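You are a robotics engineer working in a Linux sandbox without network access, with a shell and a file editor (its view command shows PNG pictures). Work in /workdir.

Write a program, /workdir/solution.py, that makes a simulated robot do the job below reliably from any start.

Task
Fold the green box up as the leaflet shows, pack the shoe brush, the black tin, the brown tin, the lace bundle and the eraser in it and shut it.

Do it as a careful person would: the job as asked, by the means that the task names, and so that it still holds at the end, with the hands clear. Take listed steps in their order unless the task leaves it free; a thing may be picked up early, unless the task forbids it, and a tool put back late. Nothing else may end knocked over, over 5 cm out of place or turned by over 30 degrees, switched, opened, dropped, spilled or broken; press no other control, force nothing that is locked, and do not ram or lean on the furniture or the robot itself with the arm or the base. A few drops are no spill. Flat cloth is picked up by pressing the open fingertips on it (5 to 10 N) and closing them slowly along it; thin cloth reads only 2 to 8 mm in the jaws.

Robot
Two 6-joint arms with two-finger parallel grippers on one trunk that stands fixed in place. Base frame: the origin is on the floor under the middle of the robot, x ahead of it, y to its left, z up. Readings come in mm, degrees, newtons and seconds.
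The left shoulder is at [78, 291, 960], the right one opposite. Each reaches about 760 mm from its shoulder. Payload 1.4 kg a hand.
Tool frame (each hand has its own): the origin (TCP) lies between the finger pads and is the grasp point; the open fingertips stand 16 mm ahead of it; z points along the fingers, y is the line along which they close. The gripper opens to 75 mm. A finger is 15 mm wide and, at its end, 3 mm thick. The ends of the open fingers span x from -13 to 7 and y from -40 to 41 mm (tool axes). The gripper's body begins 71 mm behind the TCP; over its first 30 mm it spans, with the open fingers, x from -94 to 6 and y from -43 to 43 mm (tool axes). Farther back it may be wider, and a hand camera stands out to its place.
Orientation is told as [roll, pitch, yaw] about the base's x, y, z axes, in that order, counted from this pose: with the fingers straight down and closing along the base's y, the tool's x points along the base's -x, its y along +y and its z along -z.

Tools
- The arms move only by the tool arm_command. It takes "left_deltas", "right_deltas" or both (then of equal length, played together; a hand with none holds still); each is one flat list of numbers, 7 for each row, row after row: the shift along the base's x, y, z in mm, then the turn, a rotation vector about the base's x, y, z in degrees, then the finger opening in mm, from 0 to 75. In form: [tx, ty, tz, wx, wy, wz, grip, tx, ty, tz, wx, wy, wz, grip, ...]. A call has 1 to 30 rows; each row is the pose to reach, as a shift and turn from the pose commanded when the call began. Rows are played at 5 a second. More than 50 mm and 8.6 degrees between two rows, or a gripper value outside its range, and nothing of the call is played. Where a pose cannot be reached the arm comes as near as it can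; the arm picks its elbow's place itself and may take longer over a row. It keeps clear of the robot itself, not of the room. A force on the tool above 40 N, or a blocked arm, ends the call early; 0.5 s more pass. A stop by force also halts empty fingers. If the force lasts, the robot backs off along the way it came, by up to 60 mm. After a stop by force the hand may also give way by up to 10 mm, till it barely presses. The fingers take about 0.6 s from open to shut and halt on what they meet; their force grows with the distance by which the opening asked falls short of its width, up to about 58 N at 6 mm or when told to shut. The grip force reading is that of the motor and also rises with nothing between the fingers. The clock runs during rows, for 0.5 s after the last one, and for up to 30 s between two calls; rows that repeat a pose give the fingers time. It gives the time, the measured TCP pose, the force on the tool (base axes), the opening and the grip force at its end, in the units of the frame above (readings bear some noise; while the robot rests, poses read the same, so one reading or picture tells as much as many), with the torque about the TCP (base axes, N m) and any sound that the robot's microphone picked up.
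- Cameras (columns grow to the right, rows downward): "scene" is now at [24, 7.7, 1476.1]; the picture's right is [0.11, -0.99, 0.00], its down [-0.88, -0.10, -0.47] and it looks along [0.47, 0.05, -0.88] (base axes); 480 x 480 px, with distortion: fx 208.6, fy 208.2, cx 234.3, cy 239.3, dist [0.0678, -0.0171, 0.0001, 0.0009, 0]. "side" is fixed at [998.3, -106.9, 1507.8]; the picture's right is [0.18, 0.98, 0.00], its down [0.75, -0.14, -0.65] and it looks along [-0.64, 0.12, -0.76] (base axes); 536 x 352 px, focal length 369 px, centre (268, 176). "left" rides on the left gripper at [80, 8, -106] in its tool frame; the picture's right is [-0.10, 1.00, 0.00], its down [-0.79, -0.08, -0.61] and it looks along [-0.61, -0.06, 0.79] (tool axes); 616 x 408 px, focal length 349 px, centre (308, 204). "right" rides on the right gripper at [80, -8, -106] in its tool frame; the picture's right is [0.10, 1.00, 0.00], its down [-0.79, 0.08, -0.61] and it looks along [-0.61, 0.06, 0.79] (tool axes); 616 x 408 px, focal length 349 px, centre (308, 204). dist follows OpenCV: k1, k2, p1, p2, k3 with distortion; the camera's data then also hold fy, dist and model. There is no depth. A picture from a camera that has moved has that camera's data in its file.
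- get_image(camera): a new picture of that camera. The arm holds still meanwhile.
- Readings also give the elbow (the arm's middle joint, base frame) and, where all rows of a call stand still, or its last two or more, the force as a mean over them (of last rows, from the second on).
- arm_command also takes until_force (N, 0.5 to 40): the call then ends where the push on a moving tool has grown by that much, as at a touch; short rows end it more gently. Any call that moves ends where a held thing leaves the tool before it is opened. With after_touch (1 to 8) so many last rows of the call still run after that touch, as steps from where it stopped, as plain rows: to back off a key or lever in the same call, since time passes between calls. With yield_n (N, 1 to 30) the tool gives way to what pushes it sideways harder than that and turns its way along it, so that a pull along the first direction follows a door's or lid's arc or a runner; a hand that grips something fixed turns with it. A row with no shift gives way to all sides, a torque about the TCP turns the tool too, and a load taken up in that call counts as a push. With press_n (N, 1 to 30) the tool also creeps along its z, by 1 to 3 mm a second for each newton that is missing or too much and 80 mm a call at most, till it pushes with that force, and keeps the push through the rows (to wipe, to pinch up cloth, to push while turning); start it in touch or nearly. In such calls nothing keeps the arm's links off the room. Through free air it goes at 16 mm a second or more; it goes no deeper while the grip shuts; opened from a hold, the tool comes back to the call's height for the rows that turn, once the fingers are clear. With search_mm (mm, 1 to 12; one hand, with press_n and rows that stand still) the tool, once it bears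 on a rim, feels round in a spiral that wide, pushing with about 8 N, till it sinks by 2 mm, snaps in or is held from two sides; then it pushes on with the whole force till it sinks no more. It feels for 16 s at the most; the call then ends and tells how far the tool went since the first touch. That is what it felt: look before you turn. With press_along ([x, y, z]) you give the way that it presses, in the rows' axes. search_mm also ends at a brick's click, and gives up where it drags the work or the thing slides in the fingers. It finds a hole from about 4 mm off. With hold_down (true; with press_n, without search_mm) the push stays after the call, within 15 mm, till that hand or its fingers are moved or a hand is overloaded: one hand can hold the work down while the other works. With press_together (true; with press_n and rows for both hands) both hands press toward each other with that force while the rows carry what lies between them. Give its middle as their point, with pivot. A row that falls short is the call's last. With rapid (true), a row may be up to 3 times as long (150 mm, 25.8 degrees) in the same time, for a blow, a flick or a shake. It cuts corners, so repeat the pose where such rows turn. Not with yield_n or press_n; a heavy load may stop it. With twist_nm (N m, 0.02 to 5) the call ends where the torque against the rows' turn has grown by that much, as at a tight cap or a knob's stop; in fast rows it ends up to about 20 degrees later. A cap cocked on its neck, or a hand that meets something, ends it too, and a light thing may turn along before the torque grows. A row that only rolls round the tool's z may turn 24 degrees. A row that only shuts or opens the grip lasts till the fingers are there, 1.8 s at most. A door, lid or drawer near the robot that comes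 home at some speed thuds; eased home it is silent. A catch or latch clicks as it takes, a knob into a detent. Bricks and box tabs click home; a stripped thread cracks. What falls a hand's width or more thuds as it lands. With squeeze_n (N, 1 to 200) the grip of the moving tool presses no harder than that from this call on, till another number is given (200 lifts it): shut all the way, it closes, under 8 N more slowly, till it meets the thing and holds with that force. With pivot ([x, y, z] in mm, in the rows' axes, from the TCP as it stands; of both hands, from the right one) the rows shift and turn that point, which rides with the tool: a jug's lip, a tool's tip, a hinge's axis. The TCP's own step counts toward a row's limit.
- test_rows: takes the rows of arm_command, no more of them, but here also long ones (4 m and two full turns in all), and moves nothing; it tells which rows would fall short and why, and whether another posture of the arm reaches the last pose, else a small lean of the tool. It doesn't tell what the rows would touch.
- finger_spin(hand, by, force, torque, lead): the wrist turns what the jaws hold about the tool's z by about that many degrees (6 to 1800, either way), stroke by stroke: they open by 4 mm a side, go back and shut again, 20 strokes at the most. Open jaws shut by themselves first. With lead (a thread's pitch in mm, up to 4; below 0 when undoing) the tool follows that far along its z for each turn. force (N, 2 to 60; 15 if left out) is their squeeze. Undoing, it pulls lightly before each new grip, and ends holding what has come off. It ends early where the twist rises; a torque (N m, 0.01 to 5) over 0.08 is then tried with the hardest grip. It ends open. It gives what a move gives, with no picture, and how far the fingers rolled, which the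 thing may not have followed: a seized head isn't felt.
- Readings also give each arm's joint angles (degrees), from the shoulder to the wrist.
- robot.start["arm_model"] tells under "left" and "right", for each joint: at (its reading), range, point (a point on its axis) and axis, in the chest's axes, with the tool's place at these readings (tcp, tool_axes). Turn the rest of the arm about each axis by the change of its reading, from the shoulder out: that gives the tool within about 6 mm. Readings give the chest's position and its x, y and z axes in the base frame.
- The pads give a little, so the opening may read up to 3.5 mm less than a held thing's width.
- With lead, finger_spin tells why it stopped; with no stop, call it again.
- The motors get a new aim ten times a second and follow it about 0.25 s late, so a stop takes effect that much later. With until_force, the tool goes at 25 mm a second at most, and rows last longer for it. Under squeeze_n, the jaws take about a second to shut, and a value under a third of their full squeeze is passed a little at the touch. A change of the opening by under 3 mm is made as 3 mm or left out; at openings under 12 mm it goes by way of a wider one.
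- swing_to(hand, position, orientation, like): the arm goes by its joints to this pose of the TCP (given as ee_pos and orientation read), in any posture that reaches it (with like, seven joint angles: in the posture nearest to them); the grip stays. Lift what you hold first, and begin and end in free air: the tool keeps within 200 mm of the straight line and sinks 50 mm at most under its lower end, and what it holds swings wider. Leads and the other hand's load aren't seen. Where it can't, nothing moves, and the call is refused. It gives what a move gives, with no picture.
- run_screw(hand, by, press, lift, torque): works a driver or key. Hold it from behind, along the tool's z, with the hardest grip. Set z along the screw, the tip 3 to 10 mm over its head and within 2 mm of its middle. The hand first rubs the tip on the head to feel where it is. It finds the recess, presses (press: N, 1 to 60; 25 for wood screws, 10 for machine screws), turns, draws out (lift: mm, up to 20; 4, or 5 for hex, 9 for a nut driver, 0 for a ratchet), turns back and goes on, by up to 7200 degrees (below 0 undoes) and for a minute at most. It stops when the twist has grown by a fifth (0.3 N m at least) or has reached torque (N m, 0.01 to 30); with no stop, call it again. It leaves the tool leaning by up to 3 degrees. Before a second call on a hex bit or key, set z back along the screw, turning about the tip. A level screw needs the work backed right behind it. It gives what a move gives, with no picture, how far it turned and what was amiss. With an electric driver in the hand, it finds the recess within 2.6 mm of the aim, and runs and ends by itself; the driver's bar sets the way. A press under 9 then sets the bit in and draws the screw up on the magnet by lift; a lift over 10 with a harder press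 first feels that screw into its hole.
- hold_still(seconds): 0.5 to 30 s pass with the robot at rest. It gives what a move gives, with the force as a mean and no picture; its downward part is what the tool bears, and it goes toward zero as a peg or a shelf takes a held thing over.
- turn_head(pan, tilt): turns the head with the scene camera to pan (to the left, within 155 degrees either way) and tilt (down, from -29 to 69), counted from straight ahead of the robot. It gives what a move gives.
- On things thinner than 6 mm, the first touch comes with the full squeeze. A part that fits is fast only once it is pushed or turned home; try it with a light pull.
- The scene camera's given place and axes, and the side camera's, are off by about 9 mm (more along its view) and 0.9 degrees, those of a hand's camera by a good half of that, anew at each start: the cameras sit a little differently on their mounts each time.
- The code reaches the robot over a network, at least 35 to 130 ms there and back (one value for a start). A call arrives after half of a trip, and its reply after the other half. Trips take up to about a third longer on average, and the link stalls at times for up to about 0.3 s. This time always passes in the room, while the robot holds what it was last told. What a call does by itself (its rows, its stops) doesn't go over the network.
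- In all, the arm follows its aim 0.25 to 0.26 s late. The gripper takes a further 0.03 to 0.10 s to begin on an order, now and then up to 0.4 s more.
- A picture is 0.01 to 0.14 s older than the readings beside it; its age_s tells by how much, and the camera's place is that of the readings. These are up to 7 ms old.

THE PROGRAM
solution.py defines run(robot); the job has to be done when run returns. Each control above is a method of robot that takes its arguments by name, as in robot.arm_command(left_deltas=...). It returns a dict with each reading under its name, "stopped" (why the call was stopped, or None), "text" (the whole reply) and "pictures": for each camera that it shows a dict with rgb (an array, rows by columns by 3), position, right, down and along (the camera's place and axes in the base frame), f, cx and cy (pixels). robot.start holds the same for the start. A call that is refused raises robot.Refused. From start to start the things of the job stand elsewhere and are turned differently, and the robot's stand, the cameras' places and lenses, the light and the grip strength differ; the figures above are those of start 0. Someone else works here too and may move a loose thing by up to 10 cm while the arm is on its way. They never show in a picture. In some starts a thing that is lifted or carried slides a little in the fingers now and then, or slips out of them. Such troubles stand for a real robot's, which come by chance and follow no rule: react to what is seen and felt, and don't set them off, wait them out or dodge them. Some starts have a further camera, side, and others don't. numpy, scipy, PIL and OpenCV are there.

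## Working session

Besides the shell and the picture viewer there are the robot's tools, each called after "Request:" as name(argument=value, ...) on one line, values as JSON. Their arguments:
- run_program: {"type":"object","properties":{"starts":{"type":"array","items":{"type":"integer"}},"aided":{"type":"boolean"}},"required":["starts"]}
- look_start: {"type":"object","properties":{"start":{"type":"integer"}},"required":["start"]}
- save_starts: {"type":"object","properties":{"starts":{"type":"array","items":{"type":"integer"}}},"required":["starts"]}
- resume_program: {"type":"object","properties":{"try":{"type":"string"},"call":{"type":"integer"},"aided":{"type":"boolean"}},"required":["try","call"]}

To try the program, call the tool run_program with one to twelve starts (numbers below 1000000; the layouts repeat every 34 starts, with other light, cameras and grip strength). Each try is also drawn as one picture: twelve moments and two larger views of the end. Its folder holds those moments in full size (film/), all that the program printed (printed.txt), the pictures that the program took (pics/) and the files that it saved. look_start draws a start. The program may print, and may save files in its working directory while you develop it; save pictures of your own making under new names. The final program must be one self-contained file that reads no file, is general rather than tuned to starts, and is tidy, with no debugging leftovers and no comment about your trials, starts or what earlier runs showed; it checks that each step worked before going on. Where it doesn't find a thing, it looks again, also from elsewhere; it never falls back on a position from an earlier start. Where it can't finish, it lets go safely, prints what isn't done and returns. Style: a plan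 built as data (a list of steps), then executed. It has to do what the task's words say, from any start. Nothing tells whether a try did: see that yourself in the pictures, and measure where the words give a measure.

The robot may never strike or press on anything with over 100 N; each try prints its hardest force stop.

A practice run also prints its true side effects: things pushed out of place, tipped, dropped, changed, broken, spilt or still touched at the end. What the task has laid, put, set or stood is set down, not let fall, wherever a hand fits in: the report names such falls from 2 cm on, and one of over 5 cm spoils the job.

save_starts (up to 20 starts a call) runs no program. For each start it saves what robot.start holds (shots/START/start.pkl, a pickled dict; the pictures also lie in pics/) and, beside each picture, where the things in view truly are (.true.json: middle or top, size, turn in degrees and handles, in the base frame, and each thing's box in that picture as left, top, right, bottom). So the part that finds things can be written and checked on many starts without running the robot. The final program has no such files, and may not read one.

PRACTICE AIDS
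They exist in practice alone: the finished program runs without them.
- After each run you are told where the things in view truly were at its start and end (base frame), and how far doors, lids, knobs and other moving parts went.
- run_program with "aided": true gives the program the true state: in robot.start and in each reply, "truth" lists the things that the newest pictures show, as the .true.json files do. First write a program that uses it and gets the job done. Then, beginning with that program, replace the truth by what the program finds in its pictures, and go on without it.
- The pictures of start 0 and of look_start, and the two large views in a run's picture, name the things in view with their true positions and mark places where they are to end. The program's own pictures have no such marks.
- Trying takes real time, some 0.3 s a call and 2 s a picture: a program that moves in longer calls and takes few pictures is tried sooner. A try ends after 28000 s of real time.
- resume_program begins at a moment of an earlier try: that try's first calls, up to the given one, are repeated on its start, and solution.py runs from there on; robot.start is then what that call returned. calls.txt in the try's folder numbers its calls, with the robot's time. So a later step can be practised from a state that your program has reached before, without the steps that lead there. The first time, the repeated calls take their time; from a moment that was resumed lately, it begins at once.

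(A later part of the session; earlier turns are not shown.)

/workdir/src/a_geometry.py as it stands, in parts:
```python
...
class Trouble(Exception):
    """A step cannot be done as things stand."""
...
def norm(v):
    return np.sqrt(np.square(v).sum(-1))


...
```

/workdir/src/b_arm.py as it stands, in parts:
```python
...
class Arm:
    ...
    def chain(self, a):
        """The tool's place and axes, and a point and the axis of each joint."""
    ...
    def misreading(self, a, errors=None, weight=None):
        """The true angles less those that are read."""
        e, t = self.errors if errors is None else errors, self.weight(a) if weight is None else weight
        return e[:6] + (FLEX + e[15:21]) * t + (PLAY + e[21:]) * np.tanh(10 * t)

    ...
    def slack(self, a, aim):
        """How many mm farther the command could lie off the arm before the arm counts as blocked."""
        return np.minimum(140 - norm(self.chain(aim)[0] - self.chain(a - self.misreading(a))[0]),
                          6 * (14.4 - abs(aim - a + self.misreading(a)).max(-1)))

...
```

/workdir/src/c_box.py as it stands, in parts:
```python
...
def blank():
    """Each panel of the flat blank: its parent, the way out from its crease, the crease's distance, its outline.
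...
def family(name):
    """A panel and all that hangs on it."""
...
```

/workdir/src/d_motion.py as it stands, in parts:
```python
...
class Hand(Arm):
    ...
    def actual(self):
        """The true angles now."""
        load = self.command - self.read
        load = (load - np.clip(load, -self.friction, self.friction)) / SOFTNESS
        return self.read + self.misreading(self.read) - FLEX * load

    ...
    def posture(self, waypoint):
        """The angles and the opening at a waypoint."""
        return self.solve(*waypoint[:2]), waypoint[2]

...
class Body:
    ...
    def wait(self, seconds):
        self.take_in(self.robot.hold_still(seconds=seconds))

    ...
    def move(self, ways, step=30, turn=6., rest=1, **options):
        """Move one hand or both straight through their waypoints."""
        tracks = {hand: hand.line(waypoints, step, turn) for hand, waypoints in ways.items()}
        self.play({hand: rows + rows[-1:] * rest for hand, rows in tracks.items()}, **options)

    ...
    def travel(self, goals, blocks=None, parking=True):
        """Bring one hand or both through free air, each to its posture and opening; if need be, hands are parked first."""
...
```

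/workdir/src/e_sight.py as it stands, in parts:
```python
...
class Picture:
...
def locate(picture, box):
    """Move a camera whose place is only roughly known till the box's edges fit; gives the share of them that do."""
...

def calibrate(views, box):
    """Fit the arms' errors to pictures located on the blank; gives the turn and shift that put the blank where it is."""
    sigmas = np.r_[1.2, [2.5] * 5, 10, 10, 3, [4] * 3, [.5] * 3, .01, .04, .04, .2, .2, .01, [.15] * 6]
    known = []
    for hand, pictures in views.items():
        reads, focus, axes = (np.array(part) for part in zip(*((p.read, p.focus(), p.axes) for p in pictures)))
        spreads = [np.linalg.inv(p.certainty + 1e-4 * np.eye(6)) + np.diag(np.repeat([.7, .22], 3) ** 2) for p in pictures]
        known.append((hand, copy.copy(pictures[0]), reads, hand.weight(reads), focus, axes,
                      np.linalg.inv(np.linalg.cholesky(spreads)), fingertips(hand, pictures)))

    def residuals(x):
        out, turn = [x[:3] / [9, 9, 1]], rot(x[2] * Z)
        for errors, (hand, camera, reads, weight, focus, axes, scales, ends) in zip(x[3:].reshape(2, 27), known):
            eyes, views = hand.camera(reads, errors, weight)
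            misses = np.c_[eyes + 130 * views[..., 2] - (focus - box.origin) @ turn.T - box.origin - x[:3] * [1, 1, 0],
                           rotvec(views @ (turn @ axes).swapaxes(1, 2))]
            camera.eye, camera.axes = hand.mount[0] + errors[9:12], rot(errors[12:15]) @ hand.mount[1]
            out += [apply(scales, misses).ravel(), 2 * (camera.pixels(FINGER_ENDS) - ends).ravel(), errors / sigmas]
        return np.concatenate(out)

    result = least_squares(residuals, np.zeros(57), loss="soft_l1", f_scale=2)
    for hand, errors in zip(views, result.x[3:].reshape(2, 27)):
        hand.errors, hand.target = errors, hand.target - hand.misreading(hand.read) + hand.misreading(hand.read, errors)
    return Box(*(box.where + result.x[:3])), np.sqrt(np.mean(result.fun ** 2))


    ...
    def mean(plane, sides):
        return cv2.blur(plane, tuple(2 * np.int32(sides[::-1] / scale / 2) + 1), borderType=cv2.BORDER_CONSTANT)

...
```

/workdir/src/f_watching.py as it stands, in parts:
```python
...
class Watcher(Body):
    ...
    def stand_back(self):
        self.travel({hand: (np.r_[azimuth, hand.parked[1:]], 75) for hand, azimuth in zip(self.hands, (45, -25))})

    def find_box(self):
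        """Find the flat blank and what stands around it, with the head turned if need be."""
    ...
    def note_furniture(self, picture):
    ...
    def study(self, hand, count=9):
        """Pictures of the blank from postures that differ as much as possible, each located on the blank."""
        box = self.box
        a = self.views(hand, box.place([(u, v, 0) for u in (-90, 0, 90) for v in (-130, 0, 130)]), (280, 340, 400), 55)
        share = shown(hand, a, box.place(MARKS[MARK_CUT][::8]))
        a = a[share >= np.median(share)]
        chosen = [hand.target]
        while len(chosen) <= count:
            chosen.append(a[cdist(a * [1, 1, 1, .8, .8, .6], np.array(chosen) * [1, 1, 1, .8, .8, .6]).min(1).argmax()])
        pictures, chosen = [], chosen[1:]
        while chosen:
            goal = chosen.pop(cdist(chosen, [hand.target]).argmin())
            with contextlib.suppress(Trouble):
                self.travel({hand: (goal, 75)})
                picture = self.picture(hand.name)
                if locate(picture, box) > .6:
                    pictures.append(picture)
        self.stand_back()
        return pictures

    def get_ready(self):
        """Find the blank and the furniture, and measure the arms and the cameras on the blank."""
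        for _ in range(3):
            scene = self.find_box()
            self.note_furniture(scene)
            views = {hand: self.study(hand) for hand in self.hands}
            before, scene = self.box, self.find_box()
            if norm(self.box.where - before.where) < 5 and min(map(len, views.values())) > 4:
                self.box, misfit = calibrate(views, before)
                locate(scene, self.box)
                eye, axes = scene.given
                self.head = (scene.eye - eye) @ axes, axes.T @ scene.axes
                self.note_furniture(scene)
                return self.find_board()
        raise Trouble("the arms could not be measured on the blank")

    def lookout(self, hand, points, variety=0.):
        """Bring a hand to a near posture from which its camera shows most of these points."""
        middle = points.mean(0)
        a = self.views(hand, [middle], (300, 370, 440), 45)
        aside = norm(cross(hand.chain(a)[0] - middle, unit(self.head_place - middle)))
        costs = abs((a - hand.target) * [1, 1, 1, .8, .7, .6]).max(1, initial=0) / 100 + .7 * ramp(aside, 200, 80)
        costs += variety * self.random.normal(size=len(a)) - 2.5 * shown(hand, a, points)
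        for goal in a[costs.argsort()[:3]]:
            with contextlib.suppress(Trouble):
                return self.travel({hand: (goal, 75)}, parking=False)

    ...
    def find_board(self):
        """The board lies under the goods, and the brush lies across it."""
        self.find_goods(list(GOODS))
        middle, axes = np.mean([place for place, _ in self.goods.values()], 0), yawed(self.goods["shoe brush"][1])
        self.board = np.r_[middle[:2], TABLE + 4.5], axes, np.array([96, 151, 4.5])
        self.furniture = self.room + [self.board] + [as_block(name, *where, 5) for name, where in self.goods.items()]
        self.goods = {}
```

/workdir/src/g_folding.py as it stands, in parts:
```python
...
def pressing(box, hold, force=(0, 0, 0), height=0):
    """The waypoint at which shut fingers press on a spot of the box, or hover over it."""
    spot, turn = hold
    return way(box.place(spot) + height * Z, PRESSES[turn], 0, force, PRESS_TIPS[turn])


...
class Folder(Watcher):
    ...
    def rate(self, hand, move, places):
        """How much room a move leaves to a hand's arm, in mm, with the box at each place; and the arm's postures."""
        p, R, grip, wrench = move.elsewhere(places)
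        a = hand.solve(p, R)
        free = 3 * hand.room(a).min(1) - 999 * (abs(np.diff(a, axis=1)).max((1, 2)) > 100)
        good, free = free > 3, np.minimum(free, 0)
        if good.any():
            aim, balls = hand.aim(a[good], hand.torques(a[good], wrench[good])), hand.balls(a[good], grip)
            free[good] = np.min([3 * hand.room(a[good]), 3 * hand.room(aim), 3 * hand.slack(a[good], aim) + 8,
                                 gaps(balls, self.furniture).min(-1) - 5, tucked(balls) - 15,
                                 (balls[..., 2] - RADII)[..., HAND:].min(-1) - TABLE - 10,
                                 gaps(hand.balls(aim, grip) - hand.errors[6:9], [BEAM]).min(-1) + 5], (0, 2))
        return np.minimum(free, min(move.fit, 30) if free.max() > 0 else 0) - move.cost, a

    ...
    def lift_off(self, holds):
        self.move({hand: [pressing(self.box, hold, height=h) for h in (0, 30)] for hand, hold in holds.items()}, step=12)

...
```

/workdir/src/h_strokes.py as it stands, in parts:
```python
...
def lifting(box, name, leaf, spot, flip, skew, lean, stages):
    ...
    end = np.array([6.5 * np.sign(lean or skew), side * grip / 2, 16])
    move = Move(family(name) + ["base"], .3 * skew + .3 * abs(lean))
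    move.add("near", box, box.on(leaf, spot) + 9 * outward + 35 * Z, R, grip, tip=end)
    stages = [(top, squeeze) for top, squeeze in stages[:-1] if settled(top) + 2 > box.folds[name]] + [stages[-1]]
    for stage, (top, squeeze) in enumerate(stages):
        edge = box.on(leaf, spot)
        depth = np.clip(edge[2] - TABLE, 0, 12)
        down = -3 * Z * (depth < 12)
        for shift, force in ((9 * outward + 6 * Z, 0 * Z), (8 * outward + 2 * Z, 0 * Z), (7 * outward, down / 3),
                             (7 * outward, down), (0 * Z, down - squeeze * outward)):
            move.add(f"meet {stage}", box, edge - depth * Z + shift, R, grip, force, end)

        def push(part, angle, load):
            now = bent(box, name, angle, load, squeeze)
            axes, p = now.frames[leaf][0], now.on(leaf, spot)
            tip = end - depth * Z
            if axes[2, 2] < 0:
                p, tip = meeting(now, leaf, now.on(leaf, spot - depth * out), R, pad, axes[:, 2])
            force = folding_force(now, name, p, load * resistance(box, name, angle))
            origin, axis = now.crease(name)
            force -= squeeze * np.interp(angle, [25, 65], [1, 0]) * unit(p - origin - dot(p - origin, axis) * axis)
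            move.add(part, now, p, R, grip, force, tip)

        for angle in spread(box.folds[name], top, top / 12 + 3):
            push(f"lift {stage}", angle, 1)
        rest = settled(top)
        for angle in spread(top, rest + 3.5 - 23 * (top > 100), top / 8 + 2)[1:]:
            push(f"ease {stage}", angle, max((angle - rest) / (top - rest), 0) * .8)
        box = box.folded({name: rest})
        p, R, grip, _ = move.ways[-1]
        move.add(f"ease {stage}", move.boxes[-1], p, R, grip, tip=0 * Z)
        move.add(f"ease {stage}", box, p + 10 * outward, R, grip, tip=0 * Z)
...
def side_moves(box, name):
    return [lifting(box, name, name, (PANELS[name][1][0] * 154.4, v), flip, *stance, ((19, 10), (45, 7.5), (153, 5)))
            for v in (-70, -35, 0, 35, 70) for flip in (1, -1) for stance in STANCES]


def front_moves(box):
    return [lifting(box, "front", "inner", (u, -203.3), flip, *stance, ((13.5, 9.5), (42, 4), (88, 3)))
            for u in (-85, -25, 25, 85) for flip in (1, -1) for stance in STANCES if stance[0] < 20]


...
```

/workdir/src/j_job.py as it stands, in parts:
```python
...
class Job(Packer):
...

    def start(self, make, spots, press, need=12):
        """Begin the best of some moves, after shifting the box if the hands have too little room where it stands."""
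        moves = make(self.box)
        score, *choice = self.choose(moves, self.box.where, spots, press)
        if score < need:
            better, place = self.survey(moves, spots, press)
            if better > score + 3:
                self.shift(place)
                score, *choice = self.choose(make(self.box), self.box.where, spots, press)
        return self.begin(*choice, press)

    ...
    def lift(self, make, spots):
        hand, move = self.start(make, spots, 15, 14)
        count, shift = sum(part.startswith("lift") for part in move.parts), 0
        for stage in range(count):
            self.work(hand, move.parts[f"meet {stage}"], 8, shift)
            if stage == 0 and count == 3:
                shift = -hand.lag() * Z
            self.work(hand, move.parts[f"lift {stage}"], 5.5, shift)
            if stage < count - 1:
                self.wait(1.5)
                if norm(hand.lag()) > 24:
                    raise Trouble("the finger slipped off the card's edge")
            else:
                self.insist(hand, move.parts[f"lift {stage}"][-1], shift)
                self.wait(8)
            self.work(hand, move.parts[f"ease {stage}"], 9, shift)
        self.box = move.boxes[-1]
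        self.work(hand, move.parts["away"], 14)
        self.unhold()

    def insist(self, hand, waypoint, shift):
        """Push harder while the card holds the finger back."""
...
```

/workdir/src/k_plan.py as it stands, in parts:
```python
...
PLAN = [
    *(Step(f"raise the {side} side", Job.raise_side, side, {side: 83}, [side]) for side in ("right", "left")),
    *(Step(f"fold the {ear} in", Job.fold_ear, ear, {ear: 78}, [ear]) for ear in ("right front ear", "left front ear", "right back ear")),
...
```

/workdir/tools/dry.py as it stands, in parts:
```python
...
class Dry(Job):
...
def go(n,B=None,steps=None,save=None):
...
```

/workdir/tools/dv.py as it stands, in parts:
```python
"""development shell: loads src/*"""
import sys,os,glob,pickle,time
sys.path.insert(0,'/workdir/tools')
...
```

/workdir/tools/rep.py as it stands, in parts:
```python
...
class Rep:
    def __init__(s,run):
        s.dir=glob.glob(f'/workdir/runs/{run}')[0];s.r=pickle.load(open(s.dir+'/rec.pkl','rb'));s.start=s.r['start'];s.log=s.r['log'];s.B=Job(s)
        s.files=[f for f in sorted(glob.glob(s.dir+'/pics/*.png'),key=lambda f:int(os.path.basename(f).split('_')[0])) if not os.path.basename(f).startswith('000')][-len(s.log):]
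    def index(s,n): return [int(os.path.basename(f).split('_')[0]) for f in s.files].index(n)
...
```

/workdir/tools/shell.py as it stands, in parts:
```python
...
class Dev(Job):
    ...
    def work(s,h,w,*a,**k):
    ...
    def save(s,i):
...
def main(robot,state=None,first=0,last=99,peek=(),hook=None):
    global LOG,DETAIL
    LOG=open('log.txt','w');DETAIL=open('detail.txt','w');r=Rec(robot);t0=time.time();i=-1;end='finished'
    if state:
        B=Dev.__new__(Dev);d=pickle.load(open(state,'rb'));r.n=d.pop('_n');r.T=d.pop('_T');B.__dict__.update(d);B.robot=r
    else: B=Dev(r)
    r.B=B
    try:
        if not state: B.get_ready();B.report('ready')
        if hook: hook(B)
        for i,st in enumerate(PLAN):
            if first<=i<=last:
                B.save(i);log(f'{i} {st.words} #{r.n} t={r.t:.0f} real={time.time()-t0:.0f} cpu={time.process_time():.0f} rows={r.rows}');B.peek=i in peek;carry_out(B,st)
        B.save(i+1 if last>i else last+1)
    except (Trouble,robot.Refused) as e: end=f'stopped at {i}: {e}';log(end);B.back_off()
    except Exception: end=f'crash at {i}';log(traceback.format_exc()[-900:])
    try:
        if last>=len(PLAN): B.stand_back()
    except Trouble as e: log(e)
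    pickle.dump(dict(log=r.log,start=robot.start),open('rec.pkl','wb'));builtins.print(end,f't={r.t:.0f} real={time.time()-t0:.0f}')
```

```bash
cd /workdir; grep -B1 -A1 "^#228" runs/070_start12/detail.txt | cut -c1-220; grep -A0 "! 228" runs/070_start12/log.txt; cat > tools/ed.py <<'E'
"""exact replacements in src files"""
import glob
def rep(f,a,b,n=1):
    p=glob.glob(f'/workdir/src/{f}_*.py')[0] if len(f)==1 else '/workdir/'+f;s=open(p).read()
    assert s.count(a)==n,(f,s.count(a),a[:70]);open(p,'w').write(s.replace(a,b))
def cut(f,a,b,new=''):
    """replace from the start of a up to (not including) b"""
    p=glob.glob(f'/workdir/src/{f}_*.py')[0] if len(f)==1 else '/workdir/'+f;s=open(p).read()
    assert s.count(a)==1,(f,s.count(a),a[:70]);i=s.index(a);j=s.index(b,i+1) if b else len(s);open(p,'w').write(s[:i]+new+s[j:]);return s[i:j]
E
cat > /tmp/e.py <<'E'
from ed import *
rep('h','((19, 10), (45, 7.5), (153, 5))','((16, 8.5), (36, 7.5), (153, 5))')
rep('h','((13.5, 9.5), (42, 4), (88, 3))','((13.5, 8.5), (42, 4), (88, 3))')
rep('h','''        for shift, force in ((9 * outward + 6 * Z, 0 * Z), (8 * outward + 2 * Z, 0 * Z), (7 * outward, down / 3),
                             (7 * outward, down), (0 * Z, down - squeeze * outward)):
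            move.add(f"meet {stage}", box, edge - depth * Z + shift, R, grip, force, end)
''','''        for part, shift, force in (("sink", 9 * outward + 6 * Z, 0 * Z), ("sink", 8 * outward + 2 * Z, 0 * Z),
                                   ("sink", 7 * outward, down / 3), ("sink", 7 * outward, down), ("meet", 7 * outward, down),
                                   ("meet", 0 * Z, down - squeeze * outward), ("meet", 0 * Z, down / 3 - squeeze * outward)):
            move.add(f"{part} {stage}", box, edge - depth * Z + shift, R, grip, force, end)
''')
rep('h','top, top / 12 + 3):','top, top / 12 + 1.5):')
cut('j','        count, shift = sum(','        self.box = move.boxes[-1]\n        self.work(hand, move.parts["away"], 14)','''        count, shift = sum(part.startswith("lift") for part in move.parts), 0
        for stage in range(count):
            sink, lift = move.parts[f"sink {stage}"], move.parts[f"lift {stage}"]
            self.work(hand, sink, 8, shift)
            if sink[-1][3].any():
                shift -= hand.lag() * Z
            self.work(hand, move.parts[f"meet {stage}"], 8, shift)
            self.work(hand, lift, 5.5, shift)
            if stage == count - 1:
                self.insist(hand, lift[-1], shift)
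                self.wait(8)
            elif norm(hand.lag()) > 24:
                raise Trouble("the finger slipped off the card's edge")
            self.work(hand, move.parts[f"ease {stage}"], 9, shift)
''')
rep('k','{side: 83}, [side])','{side: 82}, family(side))')
rep('g','''3 * hand.slack(a[good], aim) + 8,
''','''3 * hand.slack(a[good], aim) + 8,
                                 65 - 5 * abs(aim - hand.aim(a[good]))[..., 3],
''')
# touches in the calibration
rep('e','def calibrate(views, box):\n    """Fit the arms\' errors to pictures located on the blank; gives the turn and shift that put the blank where it is."""',
 'def calibrate(views, touches, box):\n    """Fit the arms\' errors to pictures located on the blank and to touches of it; gives the blank where it then is."""')
rep('e','''errors / sigmas]
''','''errors / sigmas]
            for read, tip in touches[hand]:
                p, R = hand.chain(read + hand.misreading(read, errors))[:2]
                out.append([2 * ((p + R @ tip)[2] + errors[8] - TABLE - CARD)])
''')
rep('e','return Box(*(box.where + result.x[:3])), np.sqrt(np.mean(result.fun ** 2))','return Box(*(box.where + result.x[:3]))')
cut('f','    def get_ready(self):','    def lookout(')
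rep('j','''    def start(self, make''','''    def touch(self, hand):
        """Press on the blank's base in postures that differ much; gives the readings and the points of the tool that touch."""
        room, _, spots, turns = self.holds(hand, [(0, -50, CARD), (0, 50, CARD)], -9 * Z, [self.box])
        good = (room > room.max(initial=0) - 10) & (PRESSES[turns, 2, 2] < -.85)
        holds, touches = list(zip(spots[good], turns[good])), []
        postures = [hand.posture(pressing(self.box, hold, height=40))[0] for hold in holds]
        for _ in range(2 * bool(holds)):
            i = cdist(postures, [hand.target]).argmax() if touches else cdist(postures, [hand.target]).argmin()
            self.travel({hand: (postures[i], 0)})
            self.move({hand: [pressing(self.box, holds[i], height=-10), pressing(self.box, holds[i], -7 * Z, -10)]}, 6, rest=2)
            touches.append((hand.actual() - hand.misreading(hand.read), PRESS_TIPS[holds[i][1]]))
            self.lift_off({hand: holds[i]})
        self.stand_back()
        return touches

    def get_ready(self):
        """Find the blank and the furniture, and measure the arms and the cameras on the blank."""
        for _ in range(4):
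            self.note_furniture(self.find_box())
            views, touches = {}, {}
            for hand in self.hands:
                views[hand], touches[hand] = self.study(hand), self.touch(hand)
            before, scene = self.box, self.find_box()
            if norm(self.box.where - before.where) < 5 and min(map(len, views.values())) > 4:
                self.box = calibrate(views, touches, before)
                locate(scene, self.box)
                eye, axes = scene.given
                self.head = (scene.eye - eye) @ axes, axes.T @ scene.axes
                self.note_furniture(scene)
                return self.find_board()
        raise Trouble("the arms could not be measured on the blank")

    def start(self, make''')
rep('f','''                    pictures.append(picture)
        self.stand_back()
''','''                    pictures.append(picture)
''')
rep('tools/shell.py',"        B.save(i+1 if last>i else last+1)\n","        B.save(min(len(PLAN),last+1))\n")
E
./py /tmp/e.py; cat > /tmp/a.py <<'E'
from dry import *
B=Dry(3)
for h in B.hands: print(B.touch(h))
go(3,B,steps=range(7))
E
./py /tmp/a.py
```

```text
#226 r lag [ 4.7 -0.1 -3.3] F [ 0.  0. -3.] dev [ 0.2  1.3  0.4 -3.1 -1.6  0.3] g50.2 | l lag [ 0.9 -4.   0.1] F [  0.   0. -18.] dev [-0.   5.   2.8  2.1  5.9  1. ] g0.0 |
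#228 r lag [0. 0. 0.] F [0. 0. 0.] dev [0. 0. 0. 0. 0. 0.] g50.2 | l lag [0. 0. 0.] F [0. 0. 0.] dev [0. 0. 0. 0. 0. 0.] g0.0 |
#229 r lag [-7.9  1.1 -2.3] F [0. 0. 0.] dev [ 0.   0.3  0.   1.7 -0.1 -0.1] g68.1 | l lag [ 1.  -3.2  3.4] F [  0.   0. -18.] dev [0.1 4.  2.4 3.2 5.5 1.1] g0.0 |
   ! 228 ['stopped in row 4 (left hand): the force on the tool passed its limit at 40 N (the readings are from after the ']
[(array([ -2.6, -51.3, 106. ,  48.8, -24.8,   0.4]), array([-6. ,  2.3, 16. ])), (array([ -20. ,  -65.4,  127. ,    8.9,   21.3, -106.5]), array([ 6.5,  2.3, 16. ]))]
[(array([ 66.2, -27. ,  48.2,  39.9,  -2.9,   5.5]), array([ 6.5,  0. , 16. ])), (array([  66.5,  -35.6,   71.3,   27.2,   10.9, -111.1]), array([ 0.2,  2.3, 16. ]))]
0: l29 | 1: >-19,-25,-3 l30 r12 (28)| 2: l19 l16 l21 | 3: r29 | 4: >59,23,-27 l30 l30 | 5: >-45,-16,-18 l30 r27 | 6: r22 | cpu 62 rows 2015
```

```bash
cd /workdir; ls; wc -c src/*; cat solution.py; cat tools/shell.py
```

```text
cal0.pkl
cal12.pkl
lay.pkl
pics
py
runs
shots
solution.py
src
start0
states
tools
v
  2271 src/a_geometry.py
  9402 src/b_arm.py
  4570 src/c_box.py
 12029 src/d_motion.py
 20923 src/e_sight.py
 10192 src/f_watching.py
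 18504 src/g_folding.py
 16033 src/h_strokes.py
  8272 src/i_packing.py
 14689 src/j_job.py
  2392 src/k_plan.py
119277 total
import sys
sys.path.insert(0,'/workdir/tools')
from shell import *
def trial(B,name,v,flip,st,u,press,hand,sq):
    s=PANELS[name][1][0]
    m=lifting(B.box,name,name,(s*154.4,v),flip,*st,((12,sq),(45,7.5),(153,5)))
    sc,h,m,hold=B.choose([m],B.box.where,[(-s*u,w,CARD) for w in(-60,-20,20,60)],press,[hand])
    if sc<3: return log('no',v,flip,st)
    B.tried.clear()
    try:
        h,m=Folder.begin(B,h,m,hold,press);tip=np.array([6.5*np.sign(st[1] or st[0]),np.sign(dot(m.ways[0][1][:,1],s*B.box.R[:,0]))*25,16])
        def est(): p=(h.at(tip)-B.box.origin)@B.box.R;return f'{s*p[0]-154.4:.1f},{p[2]:.1f}'
        W=m.parts['meet 0'];out=s*B.box.R[:,0];o=''
        for d in(-18,0):
            B.work(h,[(W[0][0]+12*Z,)+W[0][1:]],8,d*out);B.work(h,W[:4],8,d*out);o+=f' down{d} {est()}'
            if d: B.work(h,[(W[0][0]+12*Z,)+W[0][1:]],8,d*out)
        B.work(h,W[4:],8);o+=f' met {est()}';shift=-h.lag()*Z;p,R,g,w=W[4];p2,_,_,w2=m.parts['lift 0'][-1]
        try:
            for t in(0,.2,.4,.6,.8,1):
                B.work(h,[(p+(p2-p)*t,R,g,w+(w2-w)*t)],5,shift);B.picture(h.name);o+=f' |{est()} f{truebox(B.robot.T).folds[name]:.1f} d{abs(h.command-h.read).max():.1f}'
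                if norm(h.lag())>24: raise Trouble('slip')
        finally: log(h.name[0],v,flip,st,sq,o)
        B.work(h,m.parts['ease 0'],9,shift);B.unhold()
        p,R=h.pose(h.target);B.work(h,[(p+35*Z,R,50,np.zeros(6))],14)
    except Trouble as e:
        log('  ',str(e)[:70]);B.back_off()
def hook(B):
    B.save(0)
    for a in((0,1,(0,0),0,18,B.right,10),(-35,-1,(0,20),40,18,B.right,10),(0,1,(0,-18),0,15,B.right,8),(-70,1,(0,-18),0,15,B.right,8),(0,-1,(24,0),40,15,B.right,8)): trial(B,'left',*a)
def run(robot): main(robot,last=-1,hook=hook)
"""development shell for the simulator: logs estimates against the truth, saves states for resuming"""
from dv import *
import dv,traceback,builtins
LOG=None
def log(*a):
    print(*a,file=LOG,flush=True) if LOG else print(*a)
dv.__dict__['print']=log
class Rec:
    def __init__(s,r): s.r=r;s.start=r.start;s.Refused=r.Refused;s.log=[];s.T={};s.fresh={};s.n=0;s.rows=0;s.t=r.start.get('time_s',0);s.take(r.start)
    def take(s,x):
        t=things(x);s.T.update(t);s.fresh.update(t);s.t=x.get('time_s',s.t)
    def __getattr__(s,k):
        f=getattr(s.r,k)
        def call(**a):
            x=f(**a);s.n+=1;s.take(x);s.rows+=len(a.get('left_deltas',()))//7
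            if k=='get_image':
                B=s.B;s.log.append(dict(camera=a['camera'],call=s.n,T=dict(s.T),hands=copy.deepcopy(B.hands),box=B.box and (B.box.where,B.box.folds),goods=dict(B.goods),head=B.head))
            elif x.get('stopped') and 'left the tool' not in x['stopped'] or 'heard' in x['text']:
                log('   !',s.n,[l[:110] for l in x['text'].split('\n') if l.startswith(('heard','stopped'))])
            return x
        return call
def truebox(T):
    g=T['green box'];return Box(*g['centre'][:2],g['yaw'],{TN.get(n[10:],n[10:]):x['now'] for n,x in T.items() if n.startswith('green box ') and 'now' in x})
class Dev(Job):
    peek=False
    def report(s,tag,show=()):
        R=s.robot
        if 'green box' not in R.T: return log(f'  #{R.n} {tag}',s.box.where.round(),*[f'{short(n)}={s.box.folds[n]:.0f}' for n in show])
        t=truebox(R.T);e=s.box.where-t.where;e[2]=wrap(e[2]);seen={TN.get(n[10:],n[10:]) for n in R.fresh};R.fresh={}
        bad=[n for n in PANELS if n in seen and(n in show or abs(s.box.folds[n]-t.folds[n])>5)];tilt=R.T['green box'].get('tilt',0)
        log(f'  #{R.n} {tag}',t.where.round(),'e',e.round(1),*[f'{short(n)}={t.folds[n]:.0f}{s.box.folds[n]-t.folds[n]:+.0f}' for n in bad],f'TILT {tilt}' if tilt and tilt>2 else '')
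    def see(s,loose=(),*a):
        r=super().see(loose,*a);s.report(f'see {r:.2f} p{len(s.robot.log)}',loose if len(loose)<5 else ());return r
    def choose(s,*a): s.last=r=super().choose(*a);return r
    def begin(s,h,m,hold,*a):
        if h: log(f'  go {h.name[0]}{s.last[0]:.0f}',re.sub(r"np.\w+\((.*?)\)|'",r'\1',m.name)[:90],hold and (hold[0][:2],int(hold[1])))
        s.move_now=m;return super().begin(h,m,hold,*a)
    def shift(s,p): log('  shift',(p-s.box.where).round());super().shift(p)
    def work(s,h,w,*a,**k):
        super().work(h,w,*a,**k)
        if s.peek and 'green box' in s.robot.T:
            s.picture('scene');t=truebox(s.robot.T);pv=getattr(s,'prev',t);s.prev=t;q=lambda v:(v@t.R).round(1)
            log(f'    #{s.robot.n} {h.name[0]} lag',q(h.lag()),f'g{h.opening:.1f}',*([t.where.round()] if abs(t.where-pv.where).max()>1.5 else []),*[f'{short(n)}={t.folds[n]:.0f}' for n in PANELS if abs(t.folds[n]-pv.folds[n])>1.5])
    def tip(s,h,tip=TIP):
        """the true place of a point of the tool in the box's axes, from the hand's camera; and the estimate"""
        P=s.picture(h.name);t=truebox(s.robot.T);b=s.box;turn=t.R@b.R.T
        P.eye,P.axes=t.origin+turn@(P.eye-b.origin),turn@P.axes;P.doubt=np.repeat([5,1.],3)
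        share=fit(t,[P],freedom(.01,.01),(20,16,12,8,5,5,3,3))[1]
        R=P.axes@(rot(h.errors[12:15])@h.mount[1]).T;p=P.eye-R@(h.mount[0]+h.errors[9:12])
        return (p+R@tip-t.origin)@t.R,(h.at(tip)-b.origin)@b.R,share,t
    def play(s,tracks,**k):
        try: super().play(tracks,**k)
        finally:
            if s.box: builtins.print(f'#{s.robot.n}',*[f'{h.name[0]} lag {(h.lag()@s.box.R).round(1)} F {(h.wrench[:3]@s.box.R).round(1)} dev {(h.command-h.read).round(1)} g{h.opening:.1f} |' for h in tracks],file=DETAIL,flush=True)
    def spot(s,P,name,*a):
        r=super().spot(P,name,*a);t=s.robot.T.get(name)
        if r and t:
            p,y=s.goods[name];e=p[:2]-t['centre'][:2];ey=wrap(2*(y-t['yaw']-90*(name=='eraser')))/2*('tin' not in name)
            if norm(e)>4 or abs(ey)>4: log('   spot',short(name),e.round(),round(ey))
        elif not r: log('   miss',short(name))
        return r
    def save(s,i):
        pickle.dump({k:v for k,v in s.__dict__.items() if k not in('robot','last','move_now')}|dict(_n=s.robot.n,_T=s.robot.T),open(f'state_{i}.pkl','wb'))
def main(robot,state=None,first=0,last=99,peek=(),hook=None):
    global LOG,DETAIL
    LOG=open('log.txt','w');DETAIL=open('detail.txt','w');r=Rec(robot);t0=time.time();i=-1;end='finished'
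    if state:
        B=Dev.__new__(Dev);d=pickle.load(open(state,'rb'));r.n=d.pop('_n');r.T=d.pop('_T');B.__dict__.update(d);B.robot=r
    else: B=Dev(r)
    r.B=B
    try:
        if not state: B.get_ready();B.report('ready')
        if hook: hook(B)
        for i,st in enumerate(PLAN):
            if first<=i<=last:
                B.save(i);log(f'{i} {st.words} #{r.n} t={r.t:.0f} real={time.time()-t0:.0f} cpu={time.process_time():.0f} rows={r.rows}');B.peek=i in peek;carry_out(B,st)
        B.save(min(len(PLAN),last+1))
    except (Trouble,robot.Refused) as e: end=f'stopped at {i}: {e}';log(end);B.back_off()
    except Exception: end=f'crash at {i}';log(traceback.format_exc()[-900:])
    try:
        if last>=len(PLAN): B.stand_back()
    except Trouble as e: log(e)
    pickle.dump(dict(log=r.log,start=robot.start),open('rec.pkl','wb'));builtins.print(end,f't={r.t:.0f} real={time.time()-t0:.0f}')
```

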